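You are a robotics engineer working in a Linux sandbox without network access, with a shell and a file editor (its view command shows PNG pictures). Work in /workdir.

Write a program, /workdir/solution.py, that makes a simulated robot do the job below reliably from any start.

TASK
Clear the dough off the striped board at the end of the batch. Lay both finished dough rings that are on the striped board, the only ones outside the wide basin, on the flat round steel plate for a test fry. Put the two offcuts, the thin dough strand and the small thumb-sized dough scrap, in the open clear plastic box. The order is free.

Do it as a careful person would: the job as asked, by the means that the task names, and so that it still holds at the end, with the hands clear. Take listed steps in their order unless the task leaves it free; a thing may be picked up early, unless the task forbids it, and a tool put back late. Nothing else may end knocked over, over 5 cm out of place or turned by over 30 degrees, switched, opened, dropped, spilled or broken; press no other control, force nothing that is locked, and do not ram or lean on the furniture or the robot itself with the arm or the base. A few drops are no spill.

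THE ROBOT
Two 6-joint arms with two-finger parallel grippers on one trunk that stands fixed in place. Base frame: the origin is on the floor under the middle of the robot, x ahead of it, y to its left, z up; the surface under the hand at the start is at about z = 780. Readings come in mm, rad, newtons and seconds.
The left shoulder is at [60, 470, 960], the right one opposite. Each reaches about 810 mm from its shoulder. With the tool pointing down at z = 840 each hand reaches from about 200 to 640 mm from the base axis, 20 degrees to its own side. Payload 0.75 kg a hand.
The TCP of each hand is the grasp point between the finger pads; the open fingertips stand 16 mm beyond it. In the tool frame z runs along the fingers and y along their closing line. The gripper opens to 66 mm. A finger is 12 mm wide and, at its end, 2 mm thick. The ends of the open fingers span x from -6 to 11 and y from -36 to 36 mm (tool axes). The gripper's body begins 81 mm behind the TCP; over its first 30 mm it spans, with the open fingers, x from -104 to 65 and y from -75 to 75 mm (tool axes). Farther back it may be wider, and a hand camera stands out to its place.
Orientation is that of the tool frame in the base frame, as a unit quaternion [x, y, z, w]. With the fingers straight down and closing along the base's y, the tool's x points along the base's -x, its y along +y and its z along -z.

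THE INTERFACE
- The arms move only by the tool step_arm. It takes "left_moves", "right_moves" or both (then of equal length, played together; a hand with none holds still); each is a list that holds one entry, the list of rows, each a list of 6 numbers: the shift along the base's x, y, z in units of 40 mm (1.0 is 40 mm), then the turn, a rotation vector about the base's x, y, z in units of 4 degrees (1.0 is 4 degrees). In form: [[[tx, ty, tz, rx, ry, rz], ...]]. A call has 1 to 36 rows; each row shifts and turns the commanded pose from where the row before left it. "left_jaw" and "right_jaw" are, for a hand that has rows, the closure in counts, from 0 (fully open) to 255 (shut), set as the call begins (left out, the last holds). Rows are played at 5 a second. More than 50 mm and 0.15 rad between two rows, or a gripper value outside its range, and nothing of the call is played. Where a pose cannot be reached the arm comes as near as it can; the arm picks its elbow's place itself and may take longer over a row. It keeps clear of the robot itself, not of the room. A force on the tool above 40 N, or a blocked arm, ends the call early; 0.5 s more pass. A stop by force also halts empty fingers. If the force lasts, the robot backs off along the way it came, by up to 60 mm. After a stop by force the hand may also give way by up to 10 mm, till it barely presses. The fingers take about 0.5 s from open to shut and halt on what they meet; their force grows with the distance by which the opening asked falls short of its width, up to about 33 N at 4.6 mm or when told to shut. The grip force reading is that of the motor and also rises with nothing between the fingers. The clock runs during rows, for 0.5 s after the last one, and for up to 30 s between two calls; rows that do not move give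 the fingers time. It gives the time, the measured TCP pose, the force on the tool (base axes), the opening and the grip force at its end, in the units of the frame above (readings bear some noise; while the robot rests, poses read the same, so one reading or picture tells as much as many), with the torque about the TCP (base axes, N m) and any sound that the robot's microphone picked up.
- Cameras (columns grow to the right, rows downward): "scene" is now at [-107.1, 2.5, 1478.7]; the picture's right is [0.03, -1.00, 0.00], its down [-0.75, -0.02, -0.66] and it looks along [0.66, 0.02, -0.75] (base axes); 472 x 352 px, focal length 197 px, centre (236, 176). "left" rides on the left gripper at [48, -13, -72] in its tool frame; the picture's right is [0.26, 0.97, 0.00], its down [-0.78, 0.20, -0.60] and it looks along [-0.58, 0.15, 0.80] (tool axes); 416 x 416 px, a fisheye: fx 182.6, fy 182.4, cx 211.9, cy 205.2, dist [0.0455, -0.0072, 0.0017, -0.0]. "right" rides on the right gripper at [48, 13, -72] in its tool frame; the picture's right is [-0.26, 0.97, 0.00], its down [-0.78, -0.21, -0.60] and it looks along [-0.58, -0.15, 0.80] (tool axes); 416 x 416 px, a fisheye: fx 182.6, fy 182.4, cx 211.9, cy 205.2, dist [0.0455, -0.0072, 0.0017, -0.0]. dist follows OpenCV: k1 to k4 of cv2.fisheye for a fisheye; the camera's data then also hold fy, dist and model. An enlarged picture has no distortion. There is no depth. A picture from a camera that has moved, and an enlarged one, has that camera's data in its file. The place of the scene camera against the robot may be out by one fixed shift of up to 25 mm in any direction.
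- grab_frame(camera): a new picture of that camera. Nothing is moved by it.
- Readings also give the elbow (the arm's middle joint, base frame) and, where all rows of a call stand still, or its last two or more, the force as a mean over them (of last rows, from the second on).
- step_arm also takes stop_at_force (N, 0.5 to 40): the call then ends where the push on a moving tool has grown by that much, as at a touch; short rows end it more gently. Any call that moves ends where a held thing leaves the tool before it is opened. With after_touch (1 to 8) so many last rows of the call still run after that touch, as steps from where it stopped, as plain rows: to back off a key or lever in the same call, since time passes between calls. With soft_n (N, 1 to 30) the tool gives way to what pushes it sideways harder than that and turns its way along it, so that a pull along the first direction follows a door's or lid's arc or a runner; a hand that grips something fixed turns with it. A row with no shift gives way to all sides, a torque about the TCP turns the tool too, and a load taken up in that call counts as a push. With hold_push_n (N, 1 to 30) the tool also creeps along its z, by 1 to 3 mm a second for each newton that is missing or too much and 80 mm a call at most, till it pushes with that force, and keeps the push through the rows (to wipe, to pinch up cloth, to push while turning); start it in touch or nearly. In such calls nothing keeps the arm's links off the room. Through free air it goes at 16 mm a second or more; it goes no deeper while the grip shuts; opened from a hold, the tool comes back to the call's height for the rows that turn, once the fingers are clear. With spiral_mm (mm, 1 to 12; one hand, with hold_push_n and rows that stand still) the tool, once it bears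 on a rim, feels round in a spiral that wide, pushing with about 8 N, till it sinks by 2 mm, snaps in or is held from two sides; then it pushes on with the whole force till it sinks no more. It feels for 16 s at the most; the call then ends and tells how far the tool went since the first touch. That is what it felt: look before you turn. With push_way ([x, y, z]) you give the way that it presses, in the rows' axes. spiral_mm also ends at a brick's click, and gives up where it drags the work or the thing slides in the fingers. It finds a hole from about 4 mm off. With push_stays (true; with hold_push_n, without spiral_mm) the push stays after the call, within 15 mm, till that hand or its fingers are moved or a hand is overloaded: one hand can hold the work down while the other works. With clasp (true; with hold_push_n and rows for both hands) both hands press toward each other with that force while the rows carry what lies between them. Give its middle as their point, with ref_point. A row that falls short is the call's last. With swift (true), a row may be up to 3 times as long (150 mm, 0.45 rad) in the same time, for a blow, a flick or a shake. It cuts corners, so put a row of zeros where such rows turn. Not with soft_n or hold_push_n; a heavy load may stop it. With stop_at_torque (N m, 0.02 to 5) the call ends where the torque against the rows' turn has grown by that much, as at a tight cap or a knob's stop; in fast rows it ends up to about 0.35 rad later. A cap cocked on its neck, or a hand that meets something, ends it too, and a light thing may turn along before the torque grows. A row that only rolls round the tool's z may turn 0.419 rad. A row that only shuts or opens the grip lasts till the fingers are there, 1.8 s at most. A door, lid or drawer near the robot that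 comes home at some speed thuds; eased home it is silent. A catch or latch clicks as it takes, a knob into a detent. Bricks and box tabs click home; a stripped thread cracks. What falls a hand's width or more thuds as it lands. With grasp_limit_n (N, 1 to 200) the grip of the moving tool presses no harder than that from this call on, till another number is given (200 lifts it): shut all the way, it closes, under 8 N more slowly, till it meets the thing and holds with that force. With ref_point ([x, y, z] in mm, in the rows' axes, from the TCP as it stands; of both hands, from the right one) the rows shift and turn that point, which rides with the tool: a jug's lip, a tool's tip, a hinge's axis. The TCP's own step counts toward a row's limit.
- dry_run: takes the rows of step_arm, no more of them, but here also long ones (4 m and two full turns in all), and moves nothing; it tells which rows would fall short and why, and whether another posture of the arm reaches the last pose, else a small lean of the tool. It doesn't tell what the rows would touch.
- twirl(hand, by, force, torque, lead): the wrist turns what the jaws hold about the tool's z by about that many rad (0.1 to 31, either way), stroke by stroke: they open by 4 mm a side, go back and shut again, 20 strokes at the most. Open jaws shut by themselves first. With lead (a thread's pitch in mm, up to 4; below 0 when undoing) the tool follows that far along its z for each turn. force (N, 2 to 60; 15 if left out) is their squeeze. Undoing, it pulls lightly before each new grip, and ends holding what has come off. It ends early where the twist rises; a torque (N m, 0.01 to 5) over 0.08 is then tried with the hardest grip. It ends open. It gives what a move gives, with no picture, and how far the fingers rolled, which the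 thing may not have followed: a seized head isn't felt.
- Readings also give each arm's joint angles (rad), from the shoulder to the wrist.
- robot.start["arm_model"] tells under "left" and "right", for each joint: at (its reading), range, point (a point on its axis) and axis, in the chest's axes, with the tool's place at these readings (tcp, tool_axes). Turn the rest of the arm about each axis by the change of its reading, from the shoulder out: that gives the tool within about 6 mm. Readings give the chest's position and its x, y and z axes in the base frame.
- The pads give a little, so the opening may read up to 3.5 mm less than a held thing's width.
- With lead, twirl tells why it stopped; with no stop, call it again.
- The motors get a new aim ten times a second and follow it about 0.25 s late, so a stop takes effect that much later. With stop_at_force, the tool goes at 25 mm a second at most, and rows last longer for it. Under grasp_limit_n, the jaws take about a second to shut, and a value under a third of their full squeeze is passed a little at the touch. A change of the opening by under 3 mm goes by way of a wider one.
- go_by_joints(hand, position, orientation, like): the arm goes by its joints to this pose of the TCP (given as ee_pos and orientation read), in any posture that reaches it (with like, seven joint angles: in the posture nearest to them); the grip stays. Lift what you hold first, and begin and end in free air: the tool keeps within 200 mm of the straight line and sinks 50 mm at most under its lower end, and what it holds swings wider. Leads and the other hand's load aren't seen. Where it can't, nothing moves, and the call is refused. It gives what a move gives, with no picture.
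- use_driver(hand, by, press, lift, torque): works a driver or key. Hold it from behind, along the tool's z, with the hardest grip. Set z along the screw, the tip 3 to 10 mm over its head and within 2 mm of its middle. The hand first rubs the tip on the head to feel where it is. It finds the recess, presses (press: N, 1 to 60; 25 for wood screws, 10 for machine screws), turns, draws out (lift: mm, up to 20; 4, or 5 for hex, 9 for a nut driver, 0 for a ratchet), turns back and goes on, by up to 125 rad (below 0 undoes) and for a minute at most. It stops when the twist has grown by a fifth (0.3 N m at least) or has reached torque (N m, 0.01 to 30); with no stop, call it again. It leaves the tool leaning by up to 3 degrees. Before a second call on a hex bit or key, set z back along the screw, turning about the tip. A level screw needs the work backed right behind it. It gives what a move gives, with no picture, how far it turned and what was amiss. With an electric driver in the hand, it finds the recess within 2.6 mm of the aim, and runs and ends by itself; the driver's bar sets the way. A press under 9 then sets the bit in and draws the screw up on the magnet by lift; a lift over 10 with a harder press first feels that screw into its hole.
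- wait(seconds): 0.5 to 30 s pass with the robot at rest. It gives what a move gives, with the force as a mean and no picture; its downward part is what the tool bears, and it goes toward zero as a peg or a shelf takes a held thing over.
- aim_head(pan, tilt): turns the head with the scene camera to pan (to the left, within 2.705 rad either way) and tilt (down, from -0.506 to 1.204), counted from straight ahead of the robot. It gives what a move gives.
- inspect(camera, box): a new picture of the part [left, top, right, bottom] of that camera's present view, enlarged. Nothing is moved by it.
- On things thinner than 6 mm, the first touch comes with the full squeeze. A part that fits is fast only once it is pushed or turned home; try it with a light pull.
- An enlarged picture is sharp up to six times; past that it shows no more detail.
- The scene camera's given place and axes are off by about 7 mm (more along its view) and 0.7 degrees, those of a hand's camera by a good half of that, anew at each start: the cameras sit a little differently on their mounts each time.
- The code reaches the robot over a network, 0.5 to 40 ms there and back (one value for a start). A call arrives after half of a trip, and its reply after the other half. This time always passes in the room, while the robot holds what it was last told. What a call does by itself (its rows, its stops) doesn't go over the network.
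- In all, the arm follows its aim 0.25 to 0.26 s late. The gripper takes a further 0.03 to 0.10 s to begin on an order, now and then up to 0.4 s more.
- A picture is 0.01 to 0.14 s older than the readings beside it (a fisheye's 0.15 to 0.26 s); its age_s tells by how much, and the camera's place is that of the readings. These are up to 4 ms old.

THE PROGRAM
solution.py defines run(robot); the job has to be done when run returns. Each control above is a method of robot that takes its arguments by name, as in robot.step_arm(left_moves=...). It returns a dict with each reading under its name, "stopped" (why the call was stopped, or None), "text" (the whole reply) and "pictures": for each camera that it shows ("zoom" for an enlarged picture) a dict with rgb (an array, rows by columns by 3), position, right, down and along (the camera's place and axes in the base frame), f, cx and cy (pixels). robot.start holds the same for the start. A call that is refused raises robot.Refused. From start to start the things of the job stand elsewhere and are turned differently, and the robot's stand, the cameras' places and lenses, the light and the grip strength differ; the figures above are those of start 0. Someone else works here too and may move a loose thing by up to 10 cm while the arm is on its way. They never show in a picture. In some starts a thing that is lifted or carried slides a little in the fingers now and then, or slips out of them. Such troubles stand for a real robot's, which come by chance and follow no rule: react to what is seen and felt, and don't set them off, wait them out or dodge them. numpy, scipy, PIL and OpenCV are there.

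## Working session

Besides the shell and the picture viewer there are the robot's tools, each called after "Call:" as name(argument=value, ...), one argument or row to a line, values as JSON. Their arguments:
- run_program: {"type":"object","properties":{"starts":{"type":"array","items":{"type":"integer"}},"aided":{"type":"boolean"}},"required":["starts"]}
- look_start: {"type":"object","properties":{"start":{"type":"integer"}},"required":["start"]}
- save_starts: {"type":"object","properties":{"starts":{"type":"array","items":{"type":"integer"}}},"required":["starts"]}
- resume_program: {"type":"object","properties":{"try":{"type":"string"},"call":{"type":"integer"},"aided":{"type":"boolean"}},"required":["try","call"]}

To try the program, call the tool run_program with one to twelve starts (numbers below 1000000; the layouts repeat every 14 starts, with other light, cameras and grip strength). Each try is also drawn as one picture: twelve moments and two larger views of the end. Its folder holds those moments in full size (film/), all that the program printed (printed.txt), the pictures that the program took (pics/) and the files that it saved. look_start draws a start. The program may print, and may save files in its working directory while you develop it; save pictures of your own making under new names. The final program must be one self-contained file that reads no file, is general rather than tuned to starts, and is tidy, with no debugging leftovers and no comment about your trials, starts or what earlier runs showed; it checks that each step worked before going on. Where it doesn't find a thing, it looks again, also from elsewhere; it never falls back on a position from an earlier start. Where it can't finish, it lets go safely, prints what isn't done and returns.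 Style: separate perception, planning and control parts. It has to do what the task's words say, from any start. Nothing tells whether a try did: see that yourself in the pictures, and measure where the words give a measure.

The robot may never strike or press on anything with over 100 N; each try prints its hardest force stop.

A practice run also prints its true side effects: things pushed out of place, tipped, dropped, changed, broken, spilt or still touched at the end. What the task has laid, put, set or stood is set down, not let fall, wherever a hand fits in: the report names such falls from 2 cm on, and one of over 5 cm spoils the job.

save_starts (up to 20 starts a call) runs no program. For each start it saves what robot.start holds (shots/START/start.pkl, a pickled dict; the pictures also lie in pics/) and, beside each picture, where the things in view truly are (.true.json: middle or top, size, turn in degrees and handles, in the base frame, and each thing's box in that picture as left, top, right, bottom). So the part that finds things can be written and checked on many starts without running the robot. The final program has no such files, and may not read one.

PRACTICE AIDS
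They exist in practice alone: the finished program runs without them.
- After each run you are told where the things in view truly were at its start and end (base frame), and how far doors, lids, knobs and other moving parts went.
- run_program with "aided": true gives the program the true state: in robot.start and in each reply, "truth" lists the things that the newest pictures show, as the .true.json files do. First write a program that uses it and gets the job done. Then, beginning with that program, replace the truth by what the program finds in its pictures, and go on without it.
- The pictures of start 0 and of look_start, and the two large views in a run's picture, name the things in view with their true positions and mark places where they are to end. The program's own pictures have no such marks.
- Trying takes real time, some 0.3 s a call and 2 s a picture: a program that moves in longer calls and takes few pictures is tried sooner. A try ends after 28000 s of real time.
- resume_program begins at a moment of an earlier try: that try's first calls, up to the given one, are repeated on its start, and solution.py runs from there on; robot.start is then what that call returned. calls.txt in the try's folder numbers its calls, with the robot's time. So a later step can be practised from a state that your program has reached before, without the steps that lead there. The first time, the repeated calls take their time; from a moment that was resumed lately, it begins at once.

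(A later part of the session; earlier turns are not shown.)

Call:
run_program(
  starts=[312,313,311,497,459,407,453,6,496,316],
)

```text
start 312: the program ran to its end; ended at 424 s after 315 calls; force stops 0; side effects: none; picture: runs/041_start312/film.png
truly, at the start (base frame, mm): steel plate top [350.0, 220.0, 784.0], turned -90.0 degrees; dough ring middle [430.0, 60.0, 798.0]; dough strand middle [491.0, -90.0, 798.0]; food box middle [264.0, -160.0, 810.0], turned 109.0 degrees; dough scrap middle [448.0, -171.0, 804.0]; steel plate middle [350.0, 220.0, 792.0], turned -90.0 degrees; pail lid middle [551.0, 469.0, 1048.0], turned -90.0 degrees; striped board middle [490.0, -57.0, 788.0], turned -90.0 degrees; white pail middle [551.0, 469.0, 916.0], turned -90.0 degrees; pail handle middle [486.0, 552.0, 982.0], turned to -0.0 degrees (shut 0.0, open 200.0); small steel dish middle [724.0, 350.0, 869.0], turned -90.0 degrees; small steel tin lid middle [723.0, 354.0, 846.0], turned -90.0 degrees; small steel tin middle [723.0, 354.0, 815.0], turned -90.0 degrees
truly, at the end (base frame, mm): dough ring middle [325.0, 226.0, 786.0]; steel plate top [350.0, 220.0, 784.0], turned -90.0 degrees; dough ring middle [377.0, 219.0, 786.0]; food box middle [264.0, -160.0, 810.0], turned 109.0 degrees; pail lid middle [551.0, 469.0, 1048.0], turned -90.0 degrees; pail handle middle [486.0, 552.0, 982.0], turned to -0.0 degrees (shut 0.0, open 200.0); steel plate middle [350.0, 220.0, 792.0], turned -90.0 degrees; lid middle [350.0, -520.0, 798.0], turned -90.0 degrees; white pail middle [551.0, 469.0, 916.0], turned -90.0 degrees; bottle cap middle [290.0, 750.0, 1028.0], turned -90.0 degrees; hanging ring middle [487.0, 105.0, 785.0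], turned to -0.4 degrees (shut -1.0, open 100.0)
truly, parts that move: pail handle turns from 0 (shut) to 200 (open) degrees: -0 at the start, -0 to -0 on the way, -0 at the end; hanging ring turns from -1 (shut) to 100 (open) degrees: -0.4 at the start, -0.4 to -0.4 on the way, -0.4 at the end
Setback: the strand is not in the fingers
Setback: the strand is not in the fingers
Setback: the strand is not in the fingers
Setback: the strand is not where it was seen
Setback: the strand is not where it was seen
Setback: the strand is not where it was seen
Setback: the strand is not where it was seen
Setback: the strand is not where it was seen
Setback: the strand is not where it was seen
Setback: the strand is not where it was seen
Setback: the strand is not where it was seen
Setback: the strand is not where it was seen
Setback: the strand is not where it was seen
Not done: a dough strand is not seen at the box.
Not done: a dough scrap is not seen at the box.

start 313: the program ran to its end; ended at 206 s after 174 calls; force stops 0; side effects: none; picture: runs/041_start313/film.png
truly, at the start (base frame, mm): dough ring middle [560.0, 60.0, 798.0]; steel plate top [400.0, 220.0, 784.0], turned -90.0 degrees; dough ring middle [480.0, 60.0, 798.0]; dough strand middle [541.0, -90.0, 798.0]; food box middle [362.0, -204.0, 810.0], turned -89.0 degrees; dough scrap middle [498.0, -171.0, 804.0]; steel plate middle [400.0, 220.0, 792.0], turned -90.0 degrees; striped board middle [540.0, -57.0, 788.0], turned -90.0 degrees; pail lid middle [601.0, 469.0, 1048.0], turned -90.0 degrees
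truly, at the end (base frame, mm): dough ring middle [379.0, 229.0, 786.0]; steel plate top [399.0, 220.0, 784.0], turned -90.0 degrees; dough ring middle [428.0, 203.0, 786.0]; dough strand middle [356.0, -214.0, 786.0]; food box middle [362.0, -204.0, 810.0], turned -89.0 degrees; dough scrap middle [361.0, -187.0, 793.0]; steel plate middle [399.0, 220.0, 792.0], turned -90.0 degrees; pail lid middle [601.0, 469.0, 1048.0], turned -90.0 degrees; lid middle [400.0, -520.0, 798.0], turned -90.0 degrees; white pail middle [601.0, 469.0, 916.0], turned -90.0 degrees; bottle cap middle [340.0, 750.0, 1028.0], turned -90.0 degrees
truly, parts that move: pail handle turns from 0 (shut) to 200 (open) degrees: -0 at the start, -0 to -0 on the way, -0 at the end; hanging ring turns from -1 (shut) to 100 (open) degrees: -0.4 at the start, -0.4 to -0.4 on the way, -0.4 at the end

start 311: the program ran to its end; ended at 183 s after 161 calls; force stops 14, the hardest at 40 N; side effects: strand is still touched; picture: runs/041_start311/film.png
truly, at the start (base frame, mm): dough ring middle [510.0, 60.0, 798.0]; steel plate top [350.0, 220.0, 784.0], turned -90.0 degrees; dough ring middle [430.0, 60.0, 798.0]; dough strand middle [491.0, -90.0, 798.0]; food box middle [287.0, -195.0, 810.0], turned -104.0 degrees; dough scrap middle [448.0, -171.0, 804.0]; steel plate middle [350.0, 220.0, 792.0], turned -90.0 degrees; striped board middle [490.0, -57.0, 788.0], turned -90.0 degrees; pail lid middle [550.0, 470.0, 1048.0], turned -90.0 degrees; white pail middle [550.0, 470.0, 916.0], turned -90.0 degrees; pail handle middle [486.0, 552.0, 982.0], turned to -0.0 degrees (shut 0.0, open 200.0); dough lump middle [730.0, -162.0, 812.0]
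truly, at the end (base frame, mm): dough ring middle [319.0, 225.0, 786.0]; steel plate top [349.0, 221.0, 784.0], turned -90.0 degrees; dough ring middle [364.0, 206.0, 786.0]; dough strand middle [515.0, -99.0, 801.0]; food box middle [287.0, -195.0, 810.0], turned -104.0 degrees; dough scrap middle [448.0, -171.0, 804.0]; striped board middle [490.0, -57.0, 788.0], turned -90.0 degrees; hanging ring middle [487.0, 105.0, 785.0], turned to -0.4 degrees (shut -1.0, open 100.0); steel mixing bowl middle [735.0, -202.0, 821.0], turned -90.0 degrees; pail lid middle [550.0, 470.0, 1048.0], turned -90.0 degrees; pail handle middle [486.0, 552.0, 982.0], turned to -0.0 degrees (shut 0.0, open 200.0); steel plate middle [349.0, 221.0, 792.0], turned -90.0 degrees; white pail middle [550.0, 470.0, 916.0], turned -90.0 degrees; wide steel basin middle [913.0, 125.0, 820.0], turned -90.0 degrees
truly, parts that move: pail handle turns from 0 (shut) to 200 (open) degrees: -0 at the start, -0 to -0 on the way, -0 at the end; hanging ring turns from -1 (shut) to 100 (open) degrees: -0.4 at the start, -0.4 to -0.4 on the way, -0.4 at the end
he fingers
Setback: the right arm stopped in row 2 (right hand): the force on the tool passed its limit at 40 N (the readings are from after the stop); the commanded pose is now the measured one
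Setback: the right arm stopped in row 3 (right hand): the force on the tool passed its limit at 40 N (the readings are from after the stop); the commanded pose is now the measured one
Setback: the right arm stopped in row 3 (right hand): the force on the tool passed its limit at 40 N (the readings are from after the stop); the commanded pose is now the measured one
Setback: the right arm stopped in row 3 (right hand): the force on the tool passed its limit at 40 N (the readings are from after the stop); the commanded pose is now the measured one
Setback: the right arm stopped in row 3 (right hand): the force on the tool passed its limit at 40 N (the readings are from after the stop); the commanded pose is now the measured one
Setback: the right arm stopped in row 3 (right hand): the force on the tool passed its limit at 40 N (the readings are from after the stop); the commanded pose is now the measured one
Setback: the right arm stopped in row 3 (right hand): the force on the tool passed its limit at 40 N (the readings are from after the stop); the commanded pose is now the measured one
Setback: the right arm stopped in row 2 (right hand): the force on the tool passed its limit at 40 N (the readings are from after the stop); the commanded pose is now the measured one
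Setback: the right arm stopped in row 3 (right hand): the force on the tool passed its limit at 40 N (the readings are from after the stop); the commanded pose is now the measured one
Setback: the right arm stopped in row 3 (right hand): the force on the tool passed its limit at 40 N (the readings are from after the stop); the commanded pose is now the measured one
Setback: the right arm stopped in row 3 (right hand): the force on the tool passed its limit at 40 N (the readings are from after the stop); the commanded pose is now the measured one
Setback: the right arm stopped in row 3 (right hand): the force on the tool passed its limit at 40 N (the readings are from after the stop); the commanded pose is now the measured one
Setback: the right arm stopped in row 3 (right hand): the force on the tool passed its limit at 40 N (the readings are from after the stop); the commanded pose is now the measured one
Not done: a dough strand is not seen at the box.
Not done: a dough scrap is not seen at the box.

start 497: the program ran to its end; ended at 385 s after 313 calls; force stops 0; side effects: none; picture: runs/041_start497/film.png
truly, at the start (base frame, mm): dough ring middle [510.0, 60.0, 798.0]; steel plate top [350.0, 220.0, 784.0], turned -90.0 degrees; dough strand middle [491.0, -90.0, 798.0]; food box middle [276.0, -220.0, 810.0], turned -109.0 degrees; dough scrap middle [448.0, -171.0, 804.0]; steel plate middle [350.0, 220.0, 792.0], turned -90.0 degrees; striped board middle [490.0, -57.0, 788.0], turned -90.0 degrees; pail lid middle [551.0, 469.0, 1048.0], turned -90.0 degrees; white pail middle [551.0, 469.0, 916.0], turned -90.0 degrees; pail handle middle [486.0, 552.0, 982.0], turned to -0.0 degrees (shut 0.0, open 200.0)
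truly, at the end (base frame, mm): dough ring middle [322.0, 225.0, 787.0]; steel plate top [350.0, 220.0, 784.0], turned -90.0 degrees; dough ring middle [378.0, 218.0, 786.0]; dough strand middle [275.0, -247.0, 787.0]; food box middle [276.0, -220.0, 810.0], turned -109.0 degrees; dough scrap middle [286.0, -205.0, 793.0]; pail lid middle [551.0, 469.0, 1048.0], turned -90.0 degrees; pail handle middle [486.0, 552.0, 982.0], turned to -0.0 degrees (shut 0.0, open 200.0); steel plate middle [350.0, 220.0, 792.0], turned -90.0 degrees; lid middle [350.0, -520.0, 798.0], turned -90.0 degrees; white pail middle [551.0, 469.0, 916.0], turned -90.0 degrees; hanging ring middle [487.0, 104.0, 785.0], turned to -0.4 degrees (shut -1.0, open 100.0)
truly, parts that move: pail handle turns from 0 (shut) to 200 (open) degrees: -0 at the start, -0 to -0 on the way, -0 at the end; hanging ring turns from -1 (shut) to 100 (open) degrees: -0.4 at the start, -0.4 to -0.4 on the way, -0.4 at the end
Setback: the strand is not in the fingers
Setback: the ring is not in the fingers
Setback: the ring is not in the fingers
Setback: the ring is not in the fingers

start 459: the program ran to its end; ended at 356 s after 295 calls; force stops 0; side effects: none; picture: runs/041_start459/film.png
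truly, at the start (base frame, mm): steel plate top [400.0, 170.0, 784.0], turned -90.0 degrees; dough ring middle [480.0, 10.0, 798.0]; dough strand middle [541.0, -140.0, 798.0]; food box middle [319.0, -33.0, 810.0], turned -174.0 degrees; dough scrap middle [498.0, -221.0, 804.0]; steel plate middle [400.0, 170.0, 792.0], turned -90.0 degrees; pail lid middle [601.0, 419.0, 1048.0], turned -90.0 degrees; white pail middle [601.0, 419.0, 916.0], turned -90.0 degrees; pail handle middle [536.0, 502.0, 982.0], turned to -0.0 degrees (shut 0.0, open 200.0); striped board middle [540.0, -107.0, 788.0], turned -90.0 degrees
truly, at the end (base frame, mm): dough ring middle [380.0, 179.0, 786.0]; steel plate top [399.0, 171.0, 784.0], turned -90.0 degrees; dough ring middle [442.0, 171.0, 786.0]; dough strand middle [305.0, -35.0, 787.0]; food box middle [319.0, -33.0, 810.0], turned -174.0 degrees; dough scrap middle [341.0, -37.0, 793.0]; pail lid middle [601.0, 419.0, 1048.0], turned -90.0 degrees; steel plate middle [399.0, 171.0, 792.0], turned -90.0 degrees; bottle cap middle [340.0, 700.0, 1028.0], turned -90.0 degrees; white pail middle [601.0, 419.0, 916.0], turned -90.0 degrees; lid middle [400.0, -570.0, 798.0], turned -90.0 degrees; green water bottle middle [340.0, 700.0, 907.0], turned -90.0 degrees
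truly, parts that move: pail handle turns from 0 (shut) to 200 (open) degrees: -0 at the start, -0 to -0 on the way, -0 at the end; hanging ring turns from -1 (shut) to 100 (open) degrees: -0.4 at the start, -0.4 to -0.4 on the way, -0.4 at the end
Setback: the strand is not in the fingers
Setback: the strand is not in the fingers
Setback: the strand is not in the fingers

start 407: the program ran to its end; ended at 200 s after 173 calls; force stops 0; side effects: none; picture: runs/041_start407/film.png
truly, at the start (base frame, mm): steel plate top [350.0, 220.0, 784.0], turned -90.0 degrees; dough strand middle [491.0, -90.0, 798.0]; food box middle [279.0, -181.0, 810.0], turned -13.0 degrees; dough scrap middle [448.0, -171.0, 804.0]; steel plate middle [350.0, 220.0, 792.0], turned -90.0 degrees; striped board middle [490.0, -57.0, 788.0], turned -90.0 degrees; pail lid middle [550.0, 470.0, 1048.0], turned -90.0 degrees; white pail middle [550.0, 470.0, 916.0], turned -90.0 degrees; pail handle middle [486.0, 552.0, 982.0], turned to -0.0 degrees (shut 0.0, open 200.0)
truly, at the end (base frame, mm): dough ring middle [314.0, 222.0, 786.0]; steel plate top [350.0, 220.0, 784.0], turned -90.0 degrees; dough ring middle [367.0, 228.0, 786.0]; dough strand middle [297.0, -183.0, 786.0]; food box middle [279.0, -181.0, 810.0], turned -13.0 degrees; dough scrap middle [264.0, -174.0, 793.0]; pail lid middle [550.0, 470.0, 1048.0], turned -90.0 degrees; pail handle middle [486.0, 552.0, 982.0], turned to -0.0 degrees (shut 0.0, open 200.0); steel plate middle [350.0, 220.0, 792.0], turned -90.0 degrees; lid middle [350.0, -520.0, 798.0], turned -90.0 degrees; white pail middle [550.0, 470.0, 916.0], turned -90.0 degrees; bottle cap middle [290.0, 750.0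, 1028.0], turned -90.0 degrees; hanging ring middle [487.0, 105.0, 785.0], turned to -0.4 degrees (shut -1.0, open 100.0)
truly, parts that move: pail handle turns from 0 (shut) to 200 (open) degrees: -0 at the start, -0 to -0 on the way, -0 at the end; hanging ring turns from -1 (shut) to 100 (open) degrees: -0.4 at the start, -0.4 to -0.4 on the way, -0.4 at the end

start 453: the program ran to its end; ended at 235 s after 202 calls; force stops 0; side effects: none; picture: runs/041_start453/film.png
truly, at the start (base frame, mm): steel plate top [400.0, 220.0, 784.0], turned -90.0 degrees; dough ring middle [480.0, 60.0, 798.0]; dough strand middle [541.0, -90.0, 798.0]; food box middle [362.0, -204.0, 810.0], turned -89.0 degrees; dough scrap middle [498.0, -171.0, 804.0]; striped board middle [540.0, -57.0, 788.0], turned -90.0 degrees; steel plate middle [400.0, 220.0, 792.0], turned -90.0 degrees
truly, at the end (base frame, mm): dough ring middle [375.0, 227.0, 786.0]; steel plate top [399.0, 221.0, 784.0], turned -90.0 degrees; dough ring middle [426.0, 219.0, 786.0]; dough strand middle [355.0, -217.0, 786.0]; food box middle [362.0, -204.0, 810.0], turned -89.0 degrees; dough scrap middle [364.0, -187.0, 793.0]; steel plate middle [399.0, 221.0, 792.0], turned -90.0 degrees; pail lid middle [600.0, 470.0, 1048.0], turned -90.0 degrees; lid middle [400.0, -520.0, 798.0], turned -90.0 degrees; white pail middle [600.0, 470.0, 916.0], turned -90.0 degrees; bottle cap middle [340.0, 750.0, 1028.0], turned -90.0 degrees
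truly, parts that move: pail handle turns from 0 (shut) to 200 (open) degrees: -0 at the start, -0 to -0 on the way, -0 at the end; hanging ring turns from -1 (shut) to 100 (open) degrees: -0.4 at the start, -0.4 to -0.4 on the way, -0.4 at the end
Setback: the ring is not in the fingers

start 6: the program ran to its end; ended at 351 s after 240 calls; force stops 0; side effects: none; picture: runs/041_start6/film.png
truly, at the start (base frame, mm): steel plate top [350.0, 220.0, 784.0], turned -90.0 degrees; dough strand middle [491.0, -90.0, 798.0]; food box middle [264.0, -194.0, 810.0], turned -84.0 degrees; dough scrap middle [448.0, -171.0, 804.0]; steel plate middle [350.0, 220.0, 792.0], turned -90.0 degrees; striped board middle [490.0, -57.0, 788.0], turned -90.0 degrees; pail lid middle [550.0, 470.0, 1048.0], turned -90.0 degrees; white pail middle [550.0, 470.0, 916.0], turned -90.0 degrees; pail handle middle [486.0, 552.0, 982.0], turned to -0.0 degrees (shut 0.0, open 200.0)
truly, at the end (base frame, mm): dough ring middle [319.0, 222.0, 786.0]; steel plate top [349.0, 221.0, 784.0], turned -90.0 degrees; dough ring middle [373.0, 246.0, 786.0]; food box middle [264.0, -194.0, 810.0], turned -84.0 degrees; dough scrap middle [448.0, -171.0, 804.0]; pail lid middle [550.0, 470.0, 1048.0], turned -90.0 degrees; pail handle middle [486.0, 552.0, 982.0], turned to -0.0 degrees (shut 0.0, open 200.0); steel plate middle [349.0, 221.0, 792.0], turned -90.0 degrees; lid middle [350.0, -520.0, 798.0], turned -90.0 degrees; white pail middle [550.0, 470.0, 916.0], turned -90.0 degrees
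truly, parts that move: pail handle turns from 0 (shut) to 200 (open) degrees: -0 at the start, -0 to -0 on the way, -0 at the end; hanging ring turns from -1 (shut) to 100 (open) degrees: -0.4 at the start, -0.4 to -0.4 on the way, -0.4 at the end
Setback: the strand is not where it was seen
Setback: the strand is not where it was seen
Setback: the strand is not where it was seen
Setback: the strand is not where it was seen
Setback: the strand is not where it was seen
Setback: the strand is not where it was seen
Setback: the strand is not where it was seen
Setback: the strand is not where it was seen
Setback: the strand is not where it was seen
Setback: the strand is not where it was seen
Setback: the strand is not where it was seen
Setback: the strand is not where it was seen
Setback: the strand is not where it was seen
Not done: a dough strand is not seen at the box.
Not done: a dough scrap is not seen at the box.

start 496: the program ran to its end; ended at 200 s after 173 calls; force stops 0; side effects: none; picture: runs/041_start496/film.png
truly, at the start (base frame, mm): steel plate top [350.0, 220.0, 784.0], turned -90.0 degrees; dough ring middle [430.0, 60.0, 798.0]; dough strand middle [491.0, -90.0, 798.0]; food box middle [264.0, -194.0, 810.0], turned -84.0 degrees; dough scrap middle [448.0, -171.0, 804.0]; steel plate middle [350.0, 220.0, 792.0], turned -90.0 degrees; striped board middle [490.0, -57.0, 788.0], turned -90.0 degrees; pail lid middle [550.0, 470.0, 1048.0], turned -90.0 degrees; white pail middle [550.0, 470.0, 916.0], turned -90.0 degrees; pail handle middle [486.0, 552.0, 982.0], turned to -0.0 degrees (shut 0.0, open 200.0)
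truly, at the end (base frame, mm): dough ring middle [322.0, 227.0, 786.0]; steel plate top [350.0, 221.0, 784.0], turned -90.0 degrees; dough ring middle [380.0, 218.0, 786.0]; dough strand middle [273.0, -215.0, 787.0]; food box middle [264.0, -194.0, 810.0], turned -84.0 degrees; dough scrap middle [268.0, -176.0, 793.0]; pail lid middle [550.0, 470.0, 1048.0], turned -90.0 degrees; pail handle middle [486.0, 552.0, 982.0], turned to -0.0 degrees (shut 0.0, open 200.0); steel plate middle [350.0, 221.0, 792.0], turned -90.0 degrees; lid middle [350.0, -520.0, 798.0], turned -90.0 degrees; white pail middle [550.0, 470.0, 916.0], turned -90.0 degrees; bottle cap middle [290.0, 750.0, 1028.0], turned -90.0 degrees; hanging ring middle [487.0, 105.0, 785.0], turned to -0.4 degrees (shut -1.0, open 100.0)
truly, parts that move: pail handle turns from 0 (shut) to 200 (open) degrees: -0 at the start, -0 to -0 on the way, -0 at the end; hanging ring turns from -1 (shut) to 100 (open) degrees: -0.4 at the start, -0.4 to -0.4 on the way, -0.4 at the end

start 316: the program ran to its end; ended at 481 s after 342 calls; force stops 3, the hardest at 40 N; side effects: none; picture: runs/041_start316/film.png
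truly, at the start (base frame, mm): steel plate top [350.0, 220.0, 784.0], turned -90.0 degrees; dough ring middle [430.0, 60.0, 798.0]; dough strand middle [491.0, -90.0, 798.0]; food box middle [264.0, -142.0, 810.0], turned -86.0 degrees; dough scrap middle [448.0, -171.0, 804.0]; steel plate middle [350.0, 220.0, 792.0], turned -90.0 degrees; striped board middle [490.0, -57.0, 788.0], turned -90.0 degrees; pail lid middle [551.0, 469.0, 1048.0], turned -90.0 degrees; white pail middle [551.0, 469.0, 916.0], turned -90.0 degrees; pail handle middle [486.0, 552.0, 982.0], turned to -0.0 degrees (shut 0.0, open 200.0)
truly, at the end (base frame, mm): steel plate top [350.0, 220.0, 784.0], turned -90.0 degrees; dough strand middle [448.0, -98.0, 799.0]; food box middle [264.0, -142.0, 810.0], turned -86.0 degrees; dough scrap middle [448.0, -171.0, 804.0]; pail lid middle [551.0, 469.0, 1048.0], turned -90.0 degrees; pail handle middle [486.0, 552.0, 982.0], turned to -0.0 degrees (shut 0.0, open 200.0); steel plate middle [350.0, 220.0, 792.0], turned -90.0 degrees; lid middle [350.0, -520.0, 798.0], turned -90.0 degrees; white pail middle [551.0, 469.0, 916.0], turned -90.0 degrees
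truly, parts that move: pail handle turns from 0 (shut) to 200 (open) degrees: -0 at the start, -0 to -0 on the way, -0 at the end; hanging ring turns from -1 (shut) to 100 (open) degrees: -0.4 at the start, -0.4 to -0.4 on the way, -0.4 at the end
Setback: the strand is not in the fingers
Setback: the strand is not in the fingers
Setback: the strand is not in the fingers
Setback: the strand is not in the fingers
Setback: the strand is not in the fingers
Setback: the ring is not where it was seen
Setback: the ring is not where it was seen
Setback: the ring is not where it was seen
Setback: the ring is not where it was seen
Setback: the ring is not where it was seen
Setback: the ring is not where it was seen
Setback: the ring is not where it was seen
Setback: the ring is not where it was seen
Not done: a dough ring is not seen at the plate.
Not done: a dough strand is not seen at the box.
Not done: a dough scrap is not seen at the box.
```

```bash
cd /workdir && ls && wc -l dev/*.py && cat build.sh && cat dev/p0_head.py dev/p1_picture.py
```

```text
build.sh
dev
pics
runs
shots
solution.py
start0
tmp
   37 dev/dbg.py
   30 dev/geo0.py
   38 dev/lib0.py
  149 dev/p0_head.py
  202 dev/p1_picture.py
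  216 dev/p2_things.py
  128 dev/p3_dough.py
  213 dev/p4_plan.py
  306 dev/p5_control.py
  198 dev/p6_job.py
 1517 total
#!/bin/bash
# build.sh final | dbg | snap
cd /workdir
if [ "$1" = final ]; then cat dev/p[0-9]_*.py | grep -v '#DBG' > solution.py
else (cat dev/p[0-9]_*.py; sed "s/__SNAP__/$([ "$1" = snap ] && echo True || echo False)/" dev/dbg.py; [ -n "$2" ] && cat $2) > solution.py; fi
python -c "import ast;ast.parse(open('solution.py').read())" && wc -l solution.py
"""Clear the dough off the striped board: the rings onto the steel plate, the offcuts into the box.

The head camera maps the table. A hand's true pose in that map is measured with its own camera,
against the board's stripes and its own fingertips. Lengths are in mm, angles in rad.
"""
import copy
import itertools
from dataclasses import dataclass, field, replace

import cv2
import numpy as np
from scipy import ndimage
from scipy.optimize import least_squares, minimize
from scipy.signal import find_peaks
from scipy.spatial.transform import Rotation

DEG = np.pi / 180
UP = np.array([0.0, 0.0, 1.0])

# Sizes of the things.
TABLE_Z = 780.0
BOARD_Z = TABLE_Z + 16
BOARD_HALF = np.array([149.0, 104.2])
PLATE_FLOOR_Z = TABLE_Z + 4
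PLATE_RIM_Z = TABLE_Z + 25
PLATE_RADIUS = 127.0
BOX_FLOOR_Z = TABLE_Z + 4
BOX_RIM_Z = TABLE_Z + 61
BOX_RIM_HALF = np.array([81.0, 45.0])
BOX_FOOT_HALF = np.array([70.0, 35.0])
BOX_CORNER = 20.0
WORK_MIDDLE, WORK_HALF = np.array([480.0, 0.0, TABLE_Z]), np.array([330.0, 650.0])

# The robot's build. The "tip" is the middle between the ends of the two fingers.
SIDE = {"left": 1, "right": -1}
SHOULDER = {name: np.array([60.0, 470.0 * side, 960.0]) for name, side in SIDE.items()}
TIP_IN_TOOL = np.array([2.5, 0.0, 16.0])
TIP_HALF_WIDTH = 5.1
WRIST_TO_TIP = 216.0
FULL_OPENING = 66.0
TOOL_DOWN = np.diag([-1.0, 1.0, -1.0])


@dataclass
class Handling:
    """How a kind of dough is moved. It is soft, so the fingers shut to a width, not to a force."""
    goal: str
    height: float
    span: float         # dough across this span counts as lying between the fingers
    narrowness: float   # how much a narrow place to grip is worth
    squeeze: float      # the share of its width that the fingers leave it
    hang: float         # how far it may hang below the fingers

    def closure(self, width):
        return self.squeeze * width if self.squeeze else 3.3


HANDLING = {
    "ring": Handling("plate", height=4, span=50, narrowness=-1.5, squeeze=0.8, hang=12),
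    "strand": Handling("box", height=4, span=28, narrowness=3.0, squeeze=0.0, hang=55),
    "scrap": Handling("box", height=17, span=66, narrowness=2.0, squeeze=0.75, hang=12),
}


# ======================================================================================
# Geometry
# ======================================================================================

def turn(vector):
    return Rotation.from_rotvec(vector).as_matrix()


def turn_vector(matrix):
    return Rotation.from_matrix(matrix).as_rotvec()


def heading(angle):
    return np.array([np.cos(angle), np.sin(angle)])


def angle_of(vector):
    return float(np.arctan2(vector[1], vector[0]))


def wrap(angle, period=2 * np.pi):
    return (angle + period / 2) % period - period / 2


def length(vectors):
    return np.linalg.norm(vectors, axis=-1)


def at_height(xy, z):
    xy = np.asarray(xy, float)[..., :2]
    return np.concatenate([xy, np.full_like(xy[..., :1], z)], axis=-1)


def rectangle_distance(xy, half, corner=0.0):
    """Signed distance to a centred rectangle with round corners; below zero inside."""
    q = np.abs(xy[..., :2]) - half + corner
    return length(np.maximum(q, 0)) + np.minimum(q.max(axis=-1), 0) - corner


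@dataclass
class Pose:
    p: np.ndarray
    R: np.ndarray

    @staticmethod
    def flat(xy, yaw=0.0):
        return Pose(at_height(xy, 0.0), turn(yaw * UP))

    @property
    def yaw(self):
        return angle_of(self.R[:, 0])

    def __matmul__(self, other):
        return Pose(self.to_world(other.p), self.R @ other.R)

    def inverse(self):
        return Pose(-self.R.T @ self.p, self.R.T)

    def to_world(self, points):
        return np.asarray(points, float) @ self.R.T + self.p

    def to_local(self, points):
        return (np.asarray(points, float) - self.p) @ self.R

    def moved(self, shift, rotation=(0, 0, 0)):
        return Pose(self.p + shift, turn(rotation) @ self.R)


ORIGIN = Pose.flat([0, 0])


class Grid:
    """Square cells on a level plane; rows run along the frame's x, columns along its y."""

    def __init__(self, frame, half, z, cell):
        self.frame, self.z, self.cell = frame, z, cell
        self.middle = np.ceil(np.broadcast_to(half, 2) / cell).astype(int)
        index = np.moveaxis(np.indices(2 * self.middle + 1), 0, -1)
        self.local = (index - self.middle) * cell
        self.points = self.point(index)

    def point(self, index):
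        return self.frame.to_world(at_height((np.asarray(index) - self.middle) * self.cell, self.z))


# ======================================================================================
# Perception
# ======================================================================================

def log_layers(rgb):
    """Log brightness, and the log ratios of red and blue to green."""
    r, g, b = np.moveaxis(np.log(rgb), -1, 0)
    return (r + g) / 2, r - g, b - g


@dataclass
class Tint:
    """How a camera shows the yellow cloth: its log layers, and its log overexposure."""
    light: float = 5.3
    red: float = 0.05
    blue: float = -0.56
    excess: float = 0.0

    @staticmethod
    def measure(rgb, glare):
        """From the pixels that show the table, where the cloth is the one large yellow thing."""
        light, red, blue = log_layers(rgb + 6)
        bright, yellow = ~glare & (light > np.percentile(light, 75) - 0.9), -blue - red / 2
        if not bright.any():
            return Tint()
        cloth = bright & (yellow >= min(0.35, np.percentile(yellow[bright], 90)))
        for _ in range(2):
            cloth = (bright & (np.abs(red - np.median(red[cloth])) < 0.13)
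                     & (np.abs(blue - np.median(blue[cloth])) < 0.2))
        own_light, own_red, own_blue = (np.median(layer[cloth]) for layer in (light, red, blue))
        excess = np.median((light + blue)[cloth | glare]) - own_blue - np.log(261)
        return Tint(own_light, own_red, own_blue, max(excess, 0.0))


class Picture:
    """A picture with its camera, as layers that do not depend on exposure or colour cast.

    light is the log brightness, red and blue are log ratios to green; all count from the cloth's.
    glare marks overexposed pixels, which are brighter and yellower than they read.
    """

    def __init__(self, data, tint=None):
        u, _, vt = np.linalg.svd(np.array([data["right"], data["down"], data["along"]], float).T)
        self.pose = Pose(np.array(data["position"], float), u @ vt)
        self.focal = np.array([data["f"], data.get("fy", data["f"])], float)
        self.centre = np.array([data["cx"], data["cy"]], float) - 0.5
        self.fisheye = np.r_[1.0, data["dist"]] if data.get("model") == "fisheye" else None
        rgb = cv2.GaussianBlur(np.asarray(data["rgb"], np.float32), (0, 0), 0.7)
        self.size = np.array(rgb.shape[1::-1])
        glare = rgb[..., 1] > 248
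        if tint is None:
            table = rectangle_distance(self.point(self.pixels(), TABLE_Z) - WORK_MIDDLE, WORK_HALF) < 0
            tint = Tint.measure(rgb[table], glare[table])
        light, red, blue = log_layers(rgb + 0.04 * np.exp(tint.light))
        lost = 0.6 * tint.excess * glare
        self.tint = tint
        self.light = np.float32(light - tint.light + lost)
        self.red = np.float32(red - tint.red)
        self.blue = np.float32(blue - tint.blue - lost)
        self.usable, self.glare = np.float32(rgb.max(axis=-1) > 0.11 * np.exp(tint.light)), np.float32(glare)

    def pixels(self):
        return np.moveaxis(np.indices(self.size[::-1])[::-1], 0, -1)

    def seen_from(self, pose):
        other = copy.copy(self)
        other.pose = pose
        return other

    def pixel(self, points):
        d = self.pose.to_local(points)
        if self.fisheye is None:
            return d[..., :2] / np.maximum(d[..., 2:], 1.0) * self.focal + self.centre
        radius = length(d[..., :2]) + 1e-9
        theta = np.arctan2(radius, d[..., 2])
        scale = theta * np.polyval(self.fisheye[::-1], theta ** 2) / radius
        return d[..., :2] * scale[..., None] * self.focal + self.centre

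    def local_ray(self, pixels):
        xy = (np.asarray(pixels, float) - self.centre) / self.focal
        radius = length(xy)[..., None] + 1e-9
        theta = np.arctan(radius)
        if self.fisheye is not None:
            for _ in range(8):
                theta = radius / np.polyval(self.fisheye[::-1], theta ** 2)
        return np.concatenate([xy / radius * np.sin(theta), np.cos(theta)], axis=-1)

    def point(self, pixels, z):
        return hit_level(self.pose.p, self.local_ray(pixels) @ self.pose.R.T, z)

    def sample(self, points):
        """The layers at an array of points in space."""
        uv = np.clip(self.pixel(points), -9, 9999).astype(np.float32)
        light, red, blue, usable, glare = (
            cv2.remap(layer, uv[..., 0], uv[..., 1], cv2.INTER_LINEAR)
            for layer in (self.light, self.red, self.blue, self.usable, self.glare))
        return Colours(light, red, blue, usable > 0.99, glare > 0.5)

    def colours(self):
        return Colours(self.light, self.red, self.blue, self.usable > 0.99, self.glare > 0.5)

    def hide(self, corners):
        """Leave out of all searches what the convex body with these corners covers."""
        share = np.linspace(0, 1, 6)[:, None, None, None]
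        spans = share * corners[:, None] + (1 - share) * corners[None]
        pixels = np.clip(self.pixel(spans.reshape(-1, 3)), -5000, 5000).astype(np.int32)
        cv2.fillConvexPoly(self.usable, cv2.convexHull(pixels), 0)


@dataclass
class Colours:
    light: np.ndarray
    red: np.ndarray
    blue: np.ndarray
    usable: np.ndarray
    glare: np.ndarray

    def cloth(self):
        return self.usable & (np.abs(self.red) < 0.09) & (np.abs(self.blue + 0.03) < 0.2)

    def wood(self):
        return self.usable & (self.red > 0.13) & (self.red < 0.7) & (np.abs(self.blue - 0.25) < 0.3)

    def steel(self):
        return self.usable & (self.blue > 0.4) & (self.red < 0.25)


def hit_level(origin, rays, z):
    return origin + rays * (z - origin[2]) / np.minimum(rays[..., 2:], -1e-3)


def correlate(image, kernel):
    return cv2.filter2D(np.float32(image), -1, np.float32(kernel), borderType=cv2.BORDER_CONSTANT)


def peak(scores):
    """Index of the highest value of a 2D array, to a fraction of a cell, and that value."""
    inner = scores[1:-1, 1:-1]
    i, j = np.add(np.unravel_index(np.argmax(inner), inner.shape), 1)
    index = [i + vertex(*scores[i - 1:i + 2, j]), j + vertex(*scores[i, j - 1:j + 2])]
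    return np.array(index), float(scores[i, j])


def vertex(before, here, after):
    return np.clip((after - before) / np.maximum(4 * here - 2 * before - 2 * after, 1e-9), -0.5, 0.5)


# ---- The hand's own fingers ----

def finger_outline(side, opening):
    """The edges round a finger's end that the hand's camera sees, from the tip, in tool axes."""
    w = TIP_HALF_WIDTH
    outline = np.array([[w + 2.3, 8.5, -14], [w, 1.2, 0], [w, 0, 0], [-w, 0, 0], [-w - 5, 1.3, -16]])
    return (outline + [0, opening / 2, 0]) * [1, side, 1]


def finger_bodies(side, opening):
    """Convex bodies that enclose a finger, from the tip, in tool axes."""
    levels = [(1.5, 6.5, 3), (-38, 13, 24), (-48, 20, 40), (-80, 22, 44)]
    rings = [[[x, side * (opening / 2 + y), z] for x in (-half, half) for y in (-1.5, depth)]
             for z, half, depth in levels]
    return [np.array(lower + upper) for lower, upper in zip(rings, rings[1:])]


def find_finger(picture, side, opening):
    """Pixel of the middle of a finger's end, and the contrast of its outline there."""
    outline = picture.pixel(finger_outline(side, opening))
    end = picture.pixel([0, side * opening / 2, 0])
    brightness = np.exp(picture.light - np.percentile(picture.light, 90))
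    slope = [ndimage.gaussian_filter(brightness, 1.0, order=order) for order in ((0, 1), (1, 0))]
    reach = int(np.abs(outline - end).max()) + 3
    score = np.zeros_like(picture.light)
    for start, stop in zip(outline, outline[1:]):
        along = (stop - start) / length(stop - start)
        outward = side * (along[0] * slope[1] - along[1] * slope[0])
        askew = np.abs(along[0] * slope[0] + along[1] * slope[1])
        line = np.zeros((2 * reach + 1, 2 * reach + 1), np.uint8)
        ends = [tuple(int(v) for v in np.round((q - end + reach) * 16)) for q in (start, stop)]
        cv2.line(line, *ends, 255, 1, cv2.LINE_AA, 4)
        weight = min(length(stop - start), 25.0) / 80
        score += weight * correlate(np.sqrt(np.clip(outward - askew, 0, None)), line / line.sum())
    near = length(np.moveaxis(np.indices(score.shape), 0, -1) - end[::-1]) < 0.2 * picture.focal[0]
    index, contrast = peak(score * near)
    return index[::-1], contrast


def locate_camera_on_hand(picture, opening):
    """The camera's pose seen from the tip, given a picture posed roughly so; None if unsure."""
    first, closing_line = picture.pose, np.array([0.0, 1.0, 0.0])
    for _ in range(2):
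        ends, contrast = zip(*(find_finger(picture, side, opening) for side in (-1, 1)))
        rays = picture.local_ray(np.array(ends)) @ first.R.T
        normal = np.cross(*rays) / length(np.cross(*rays))
        roll = normal[1] * np.cross(closing_line, normal)
        rays = rays @ turn(roll).T
        ranges = np.linalg.lstsq(np.c_[-rays[0], rays[1]], opening * closing_line, rcond=None)[0]
        picture = picture.seen_from(Pose(-ranges @ rays / 2, turn(roll) @ first.R))
        if length(roll) > 8 * DEG or length(picture.pose.p - first.p) > 30:
            return None
    return picture.pose if min(contrast) > 0.04 else None
```

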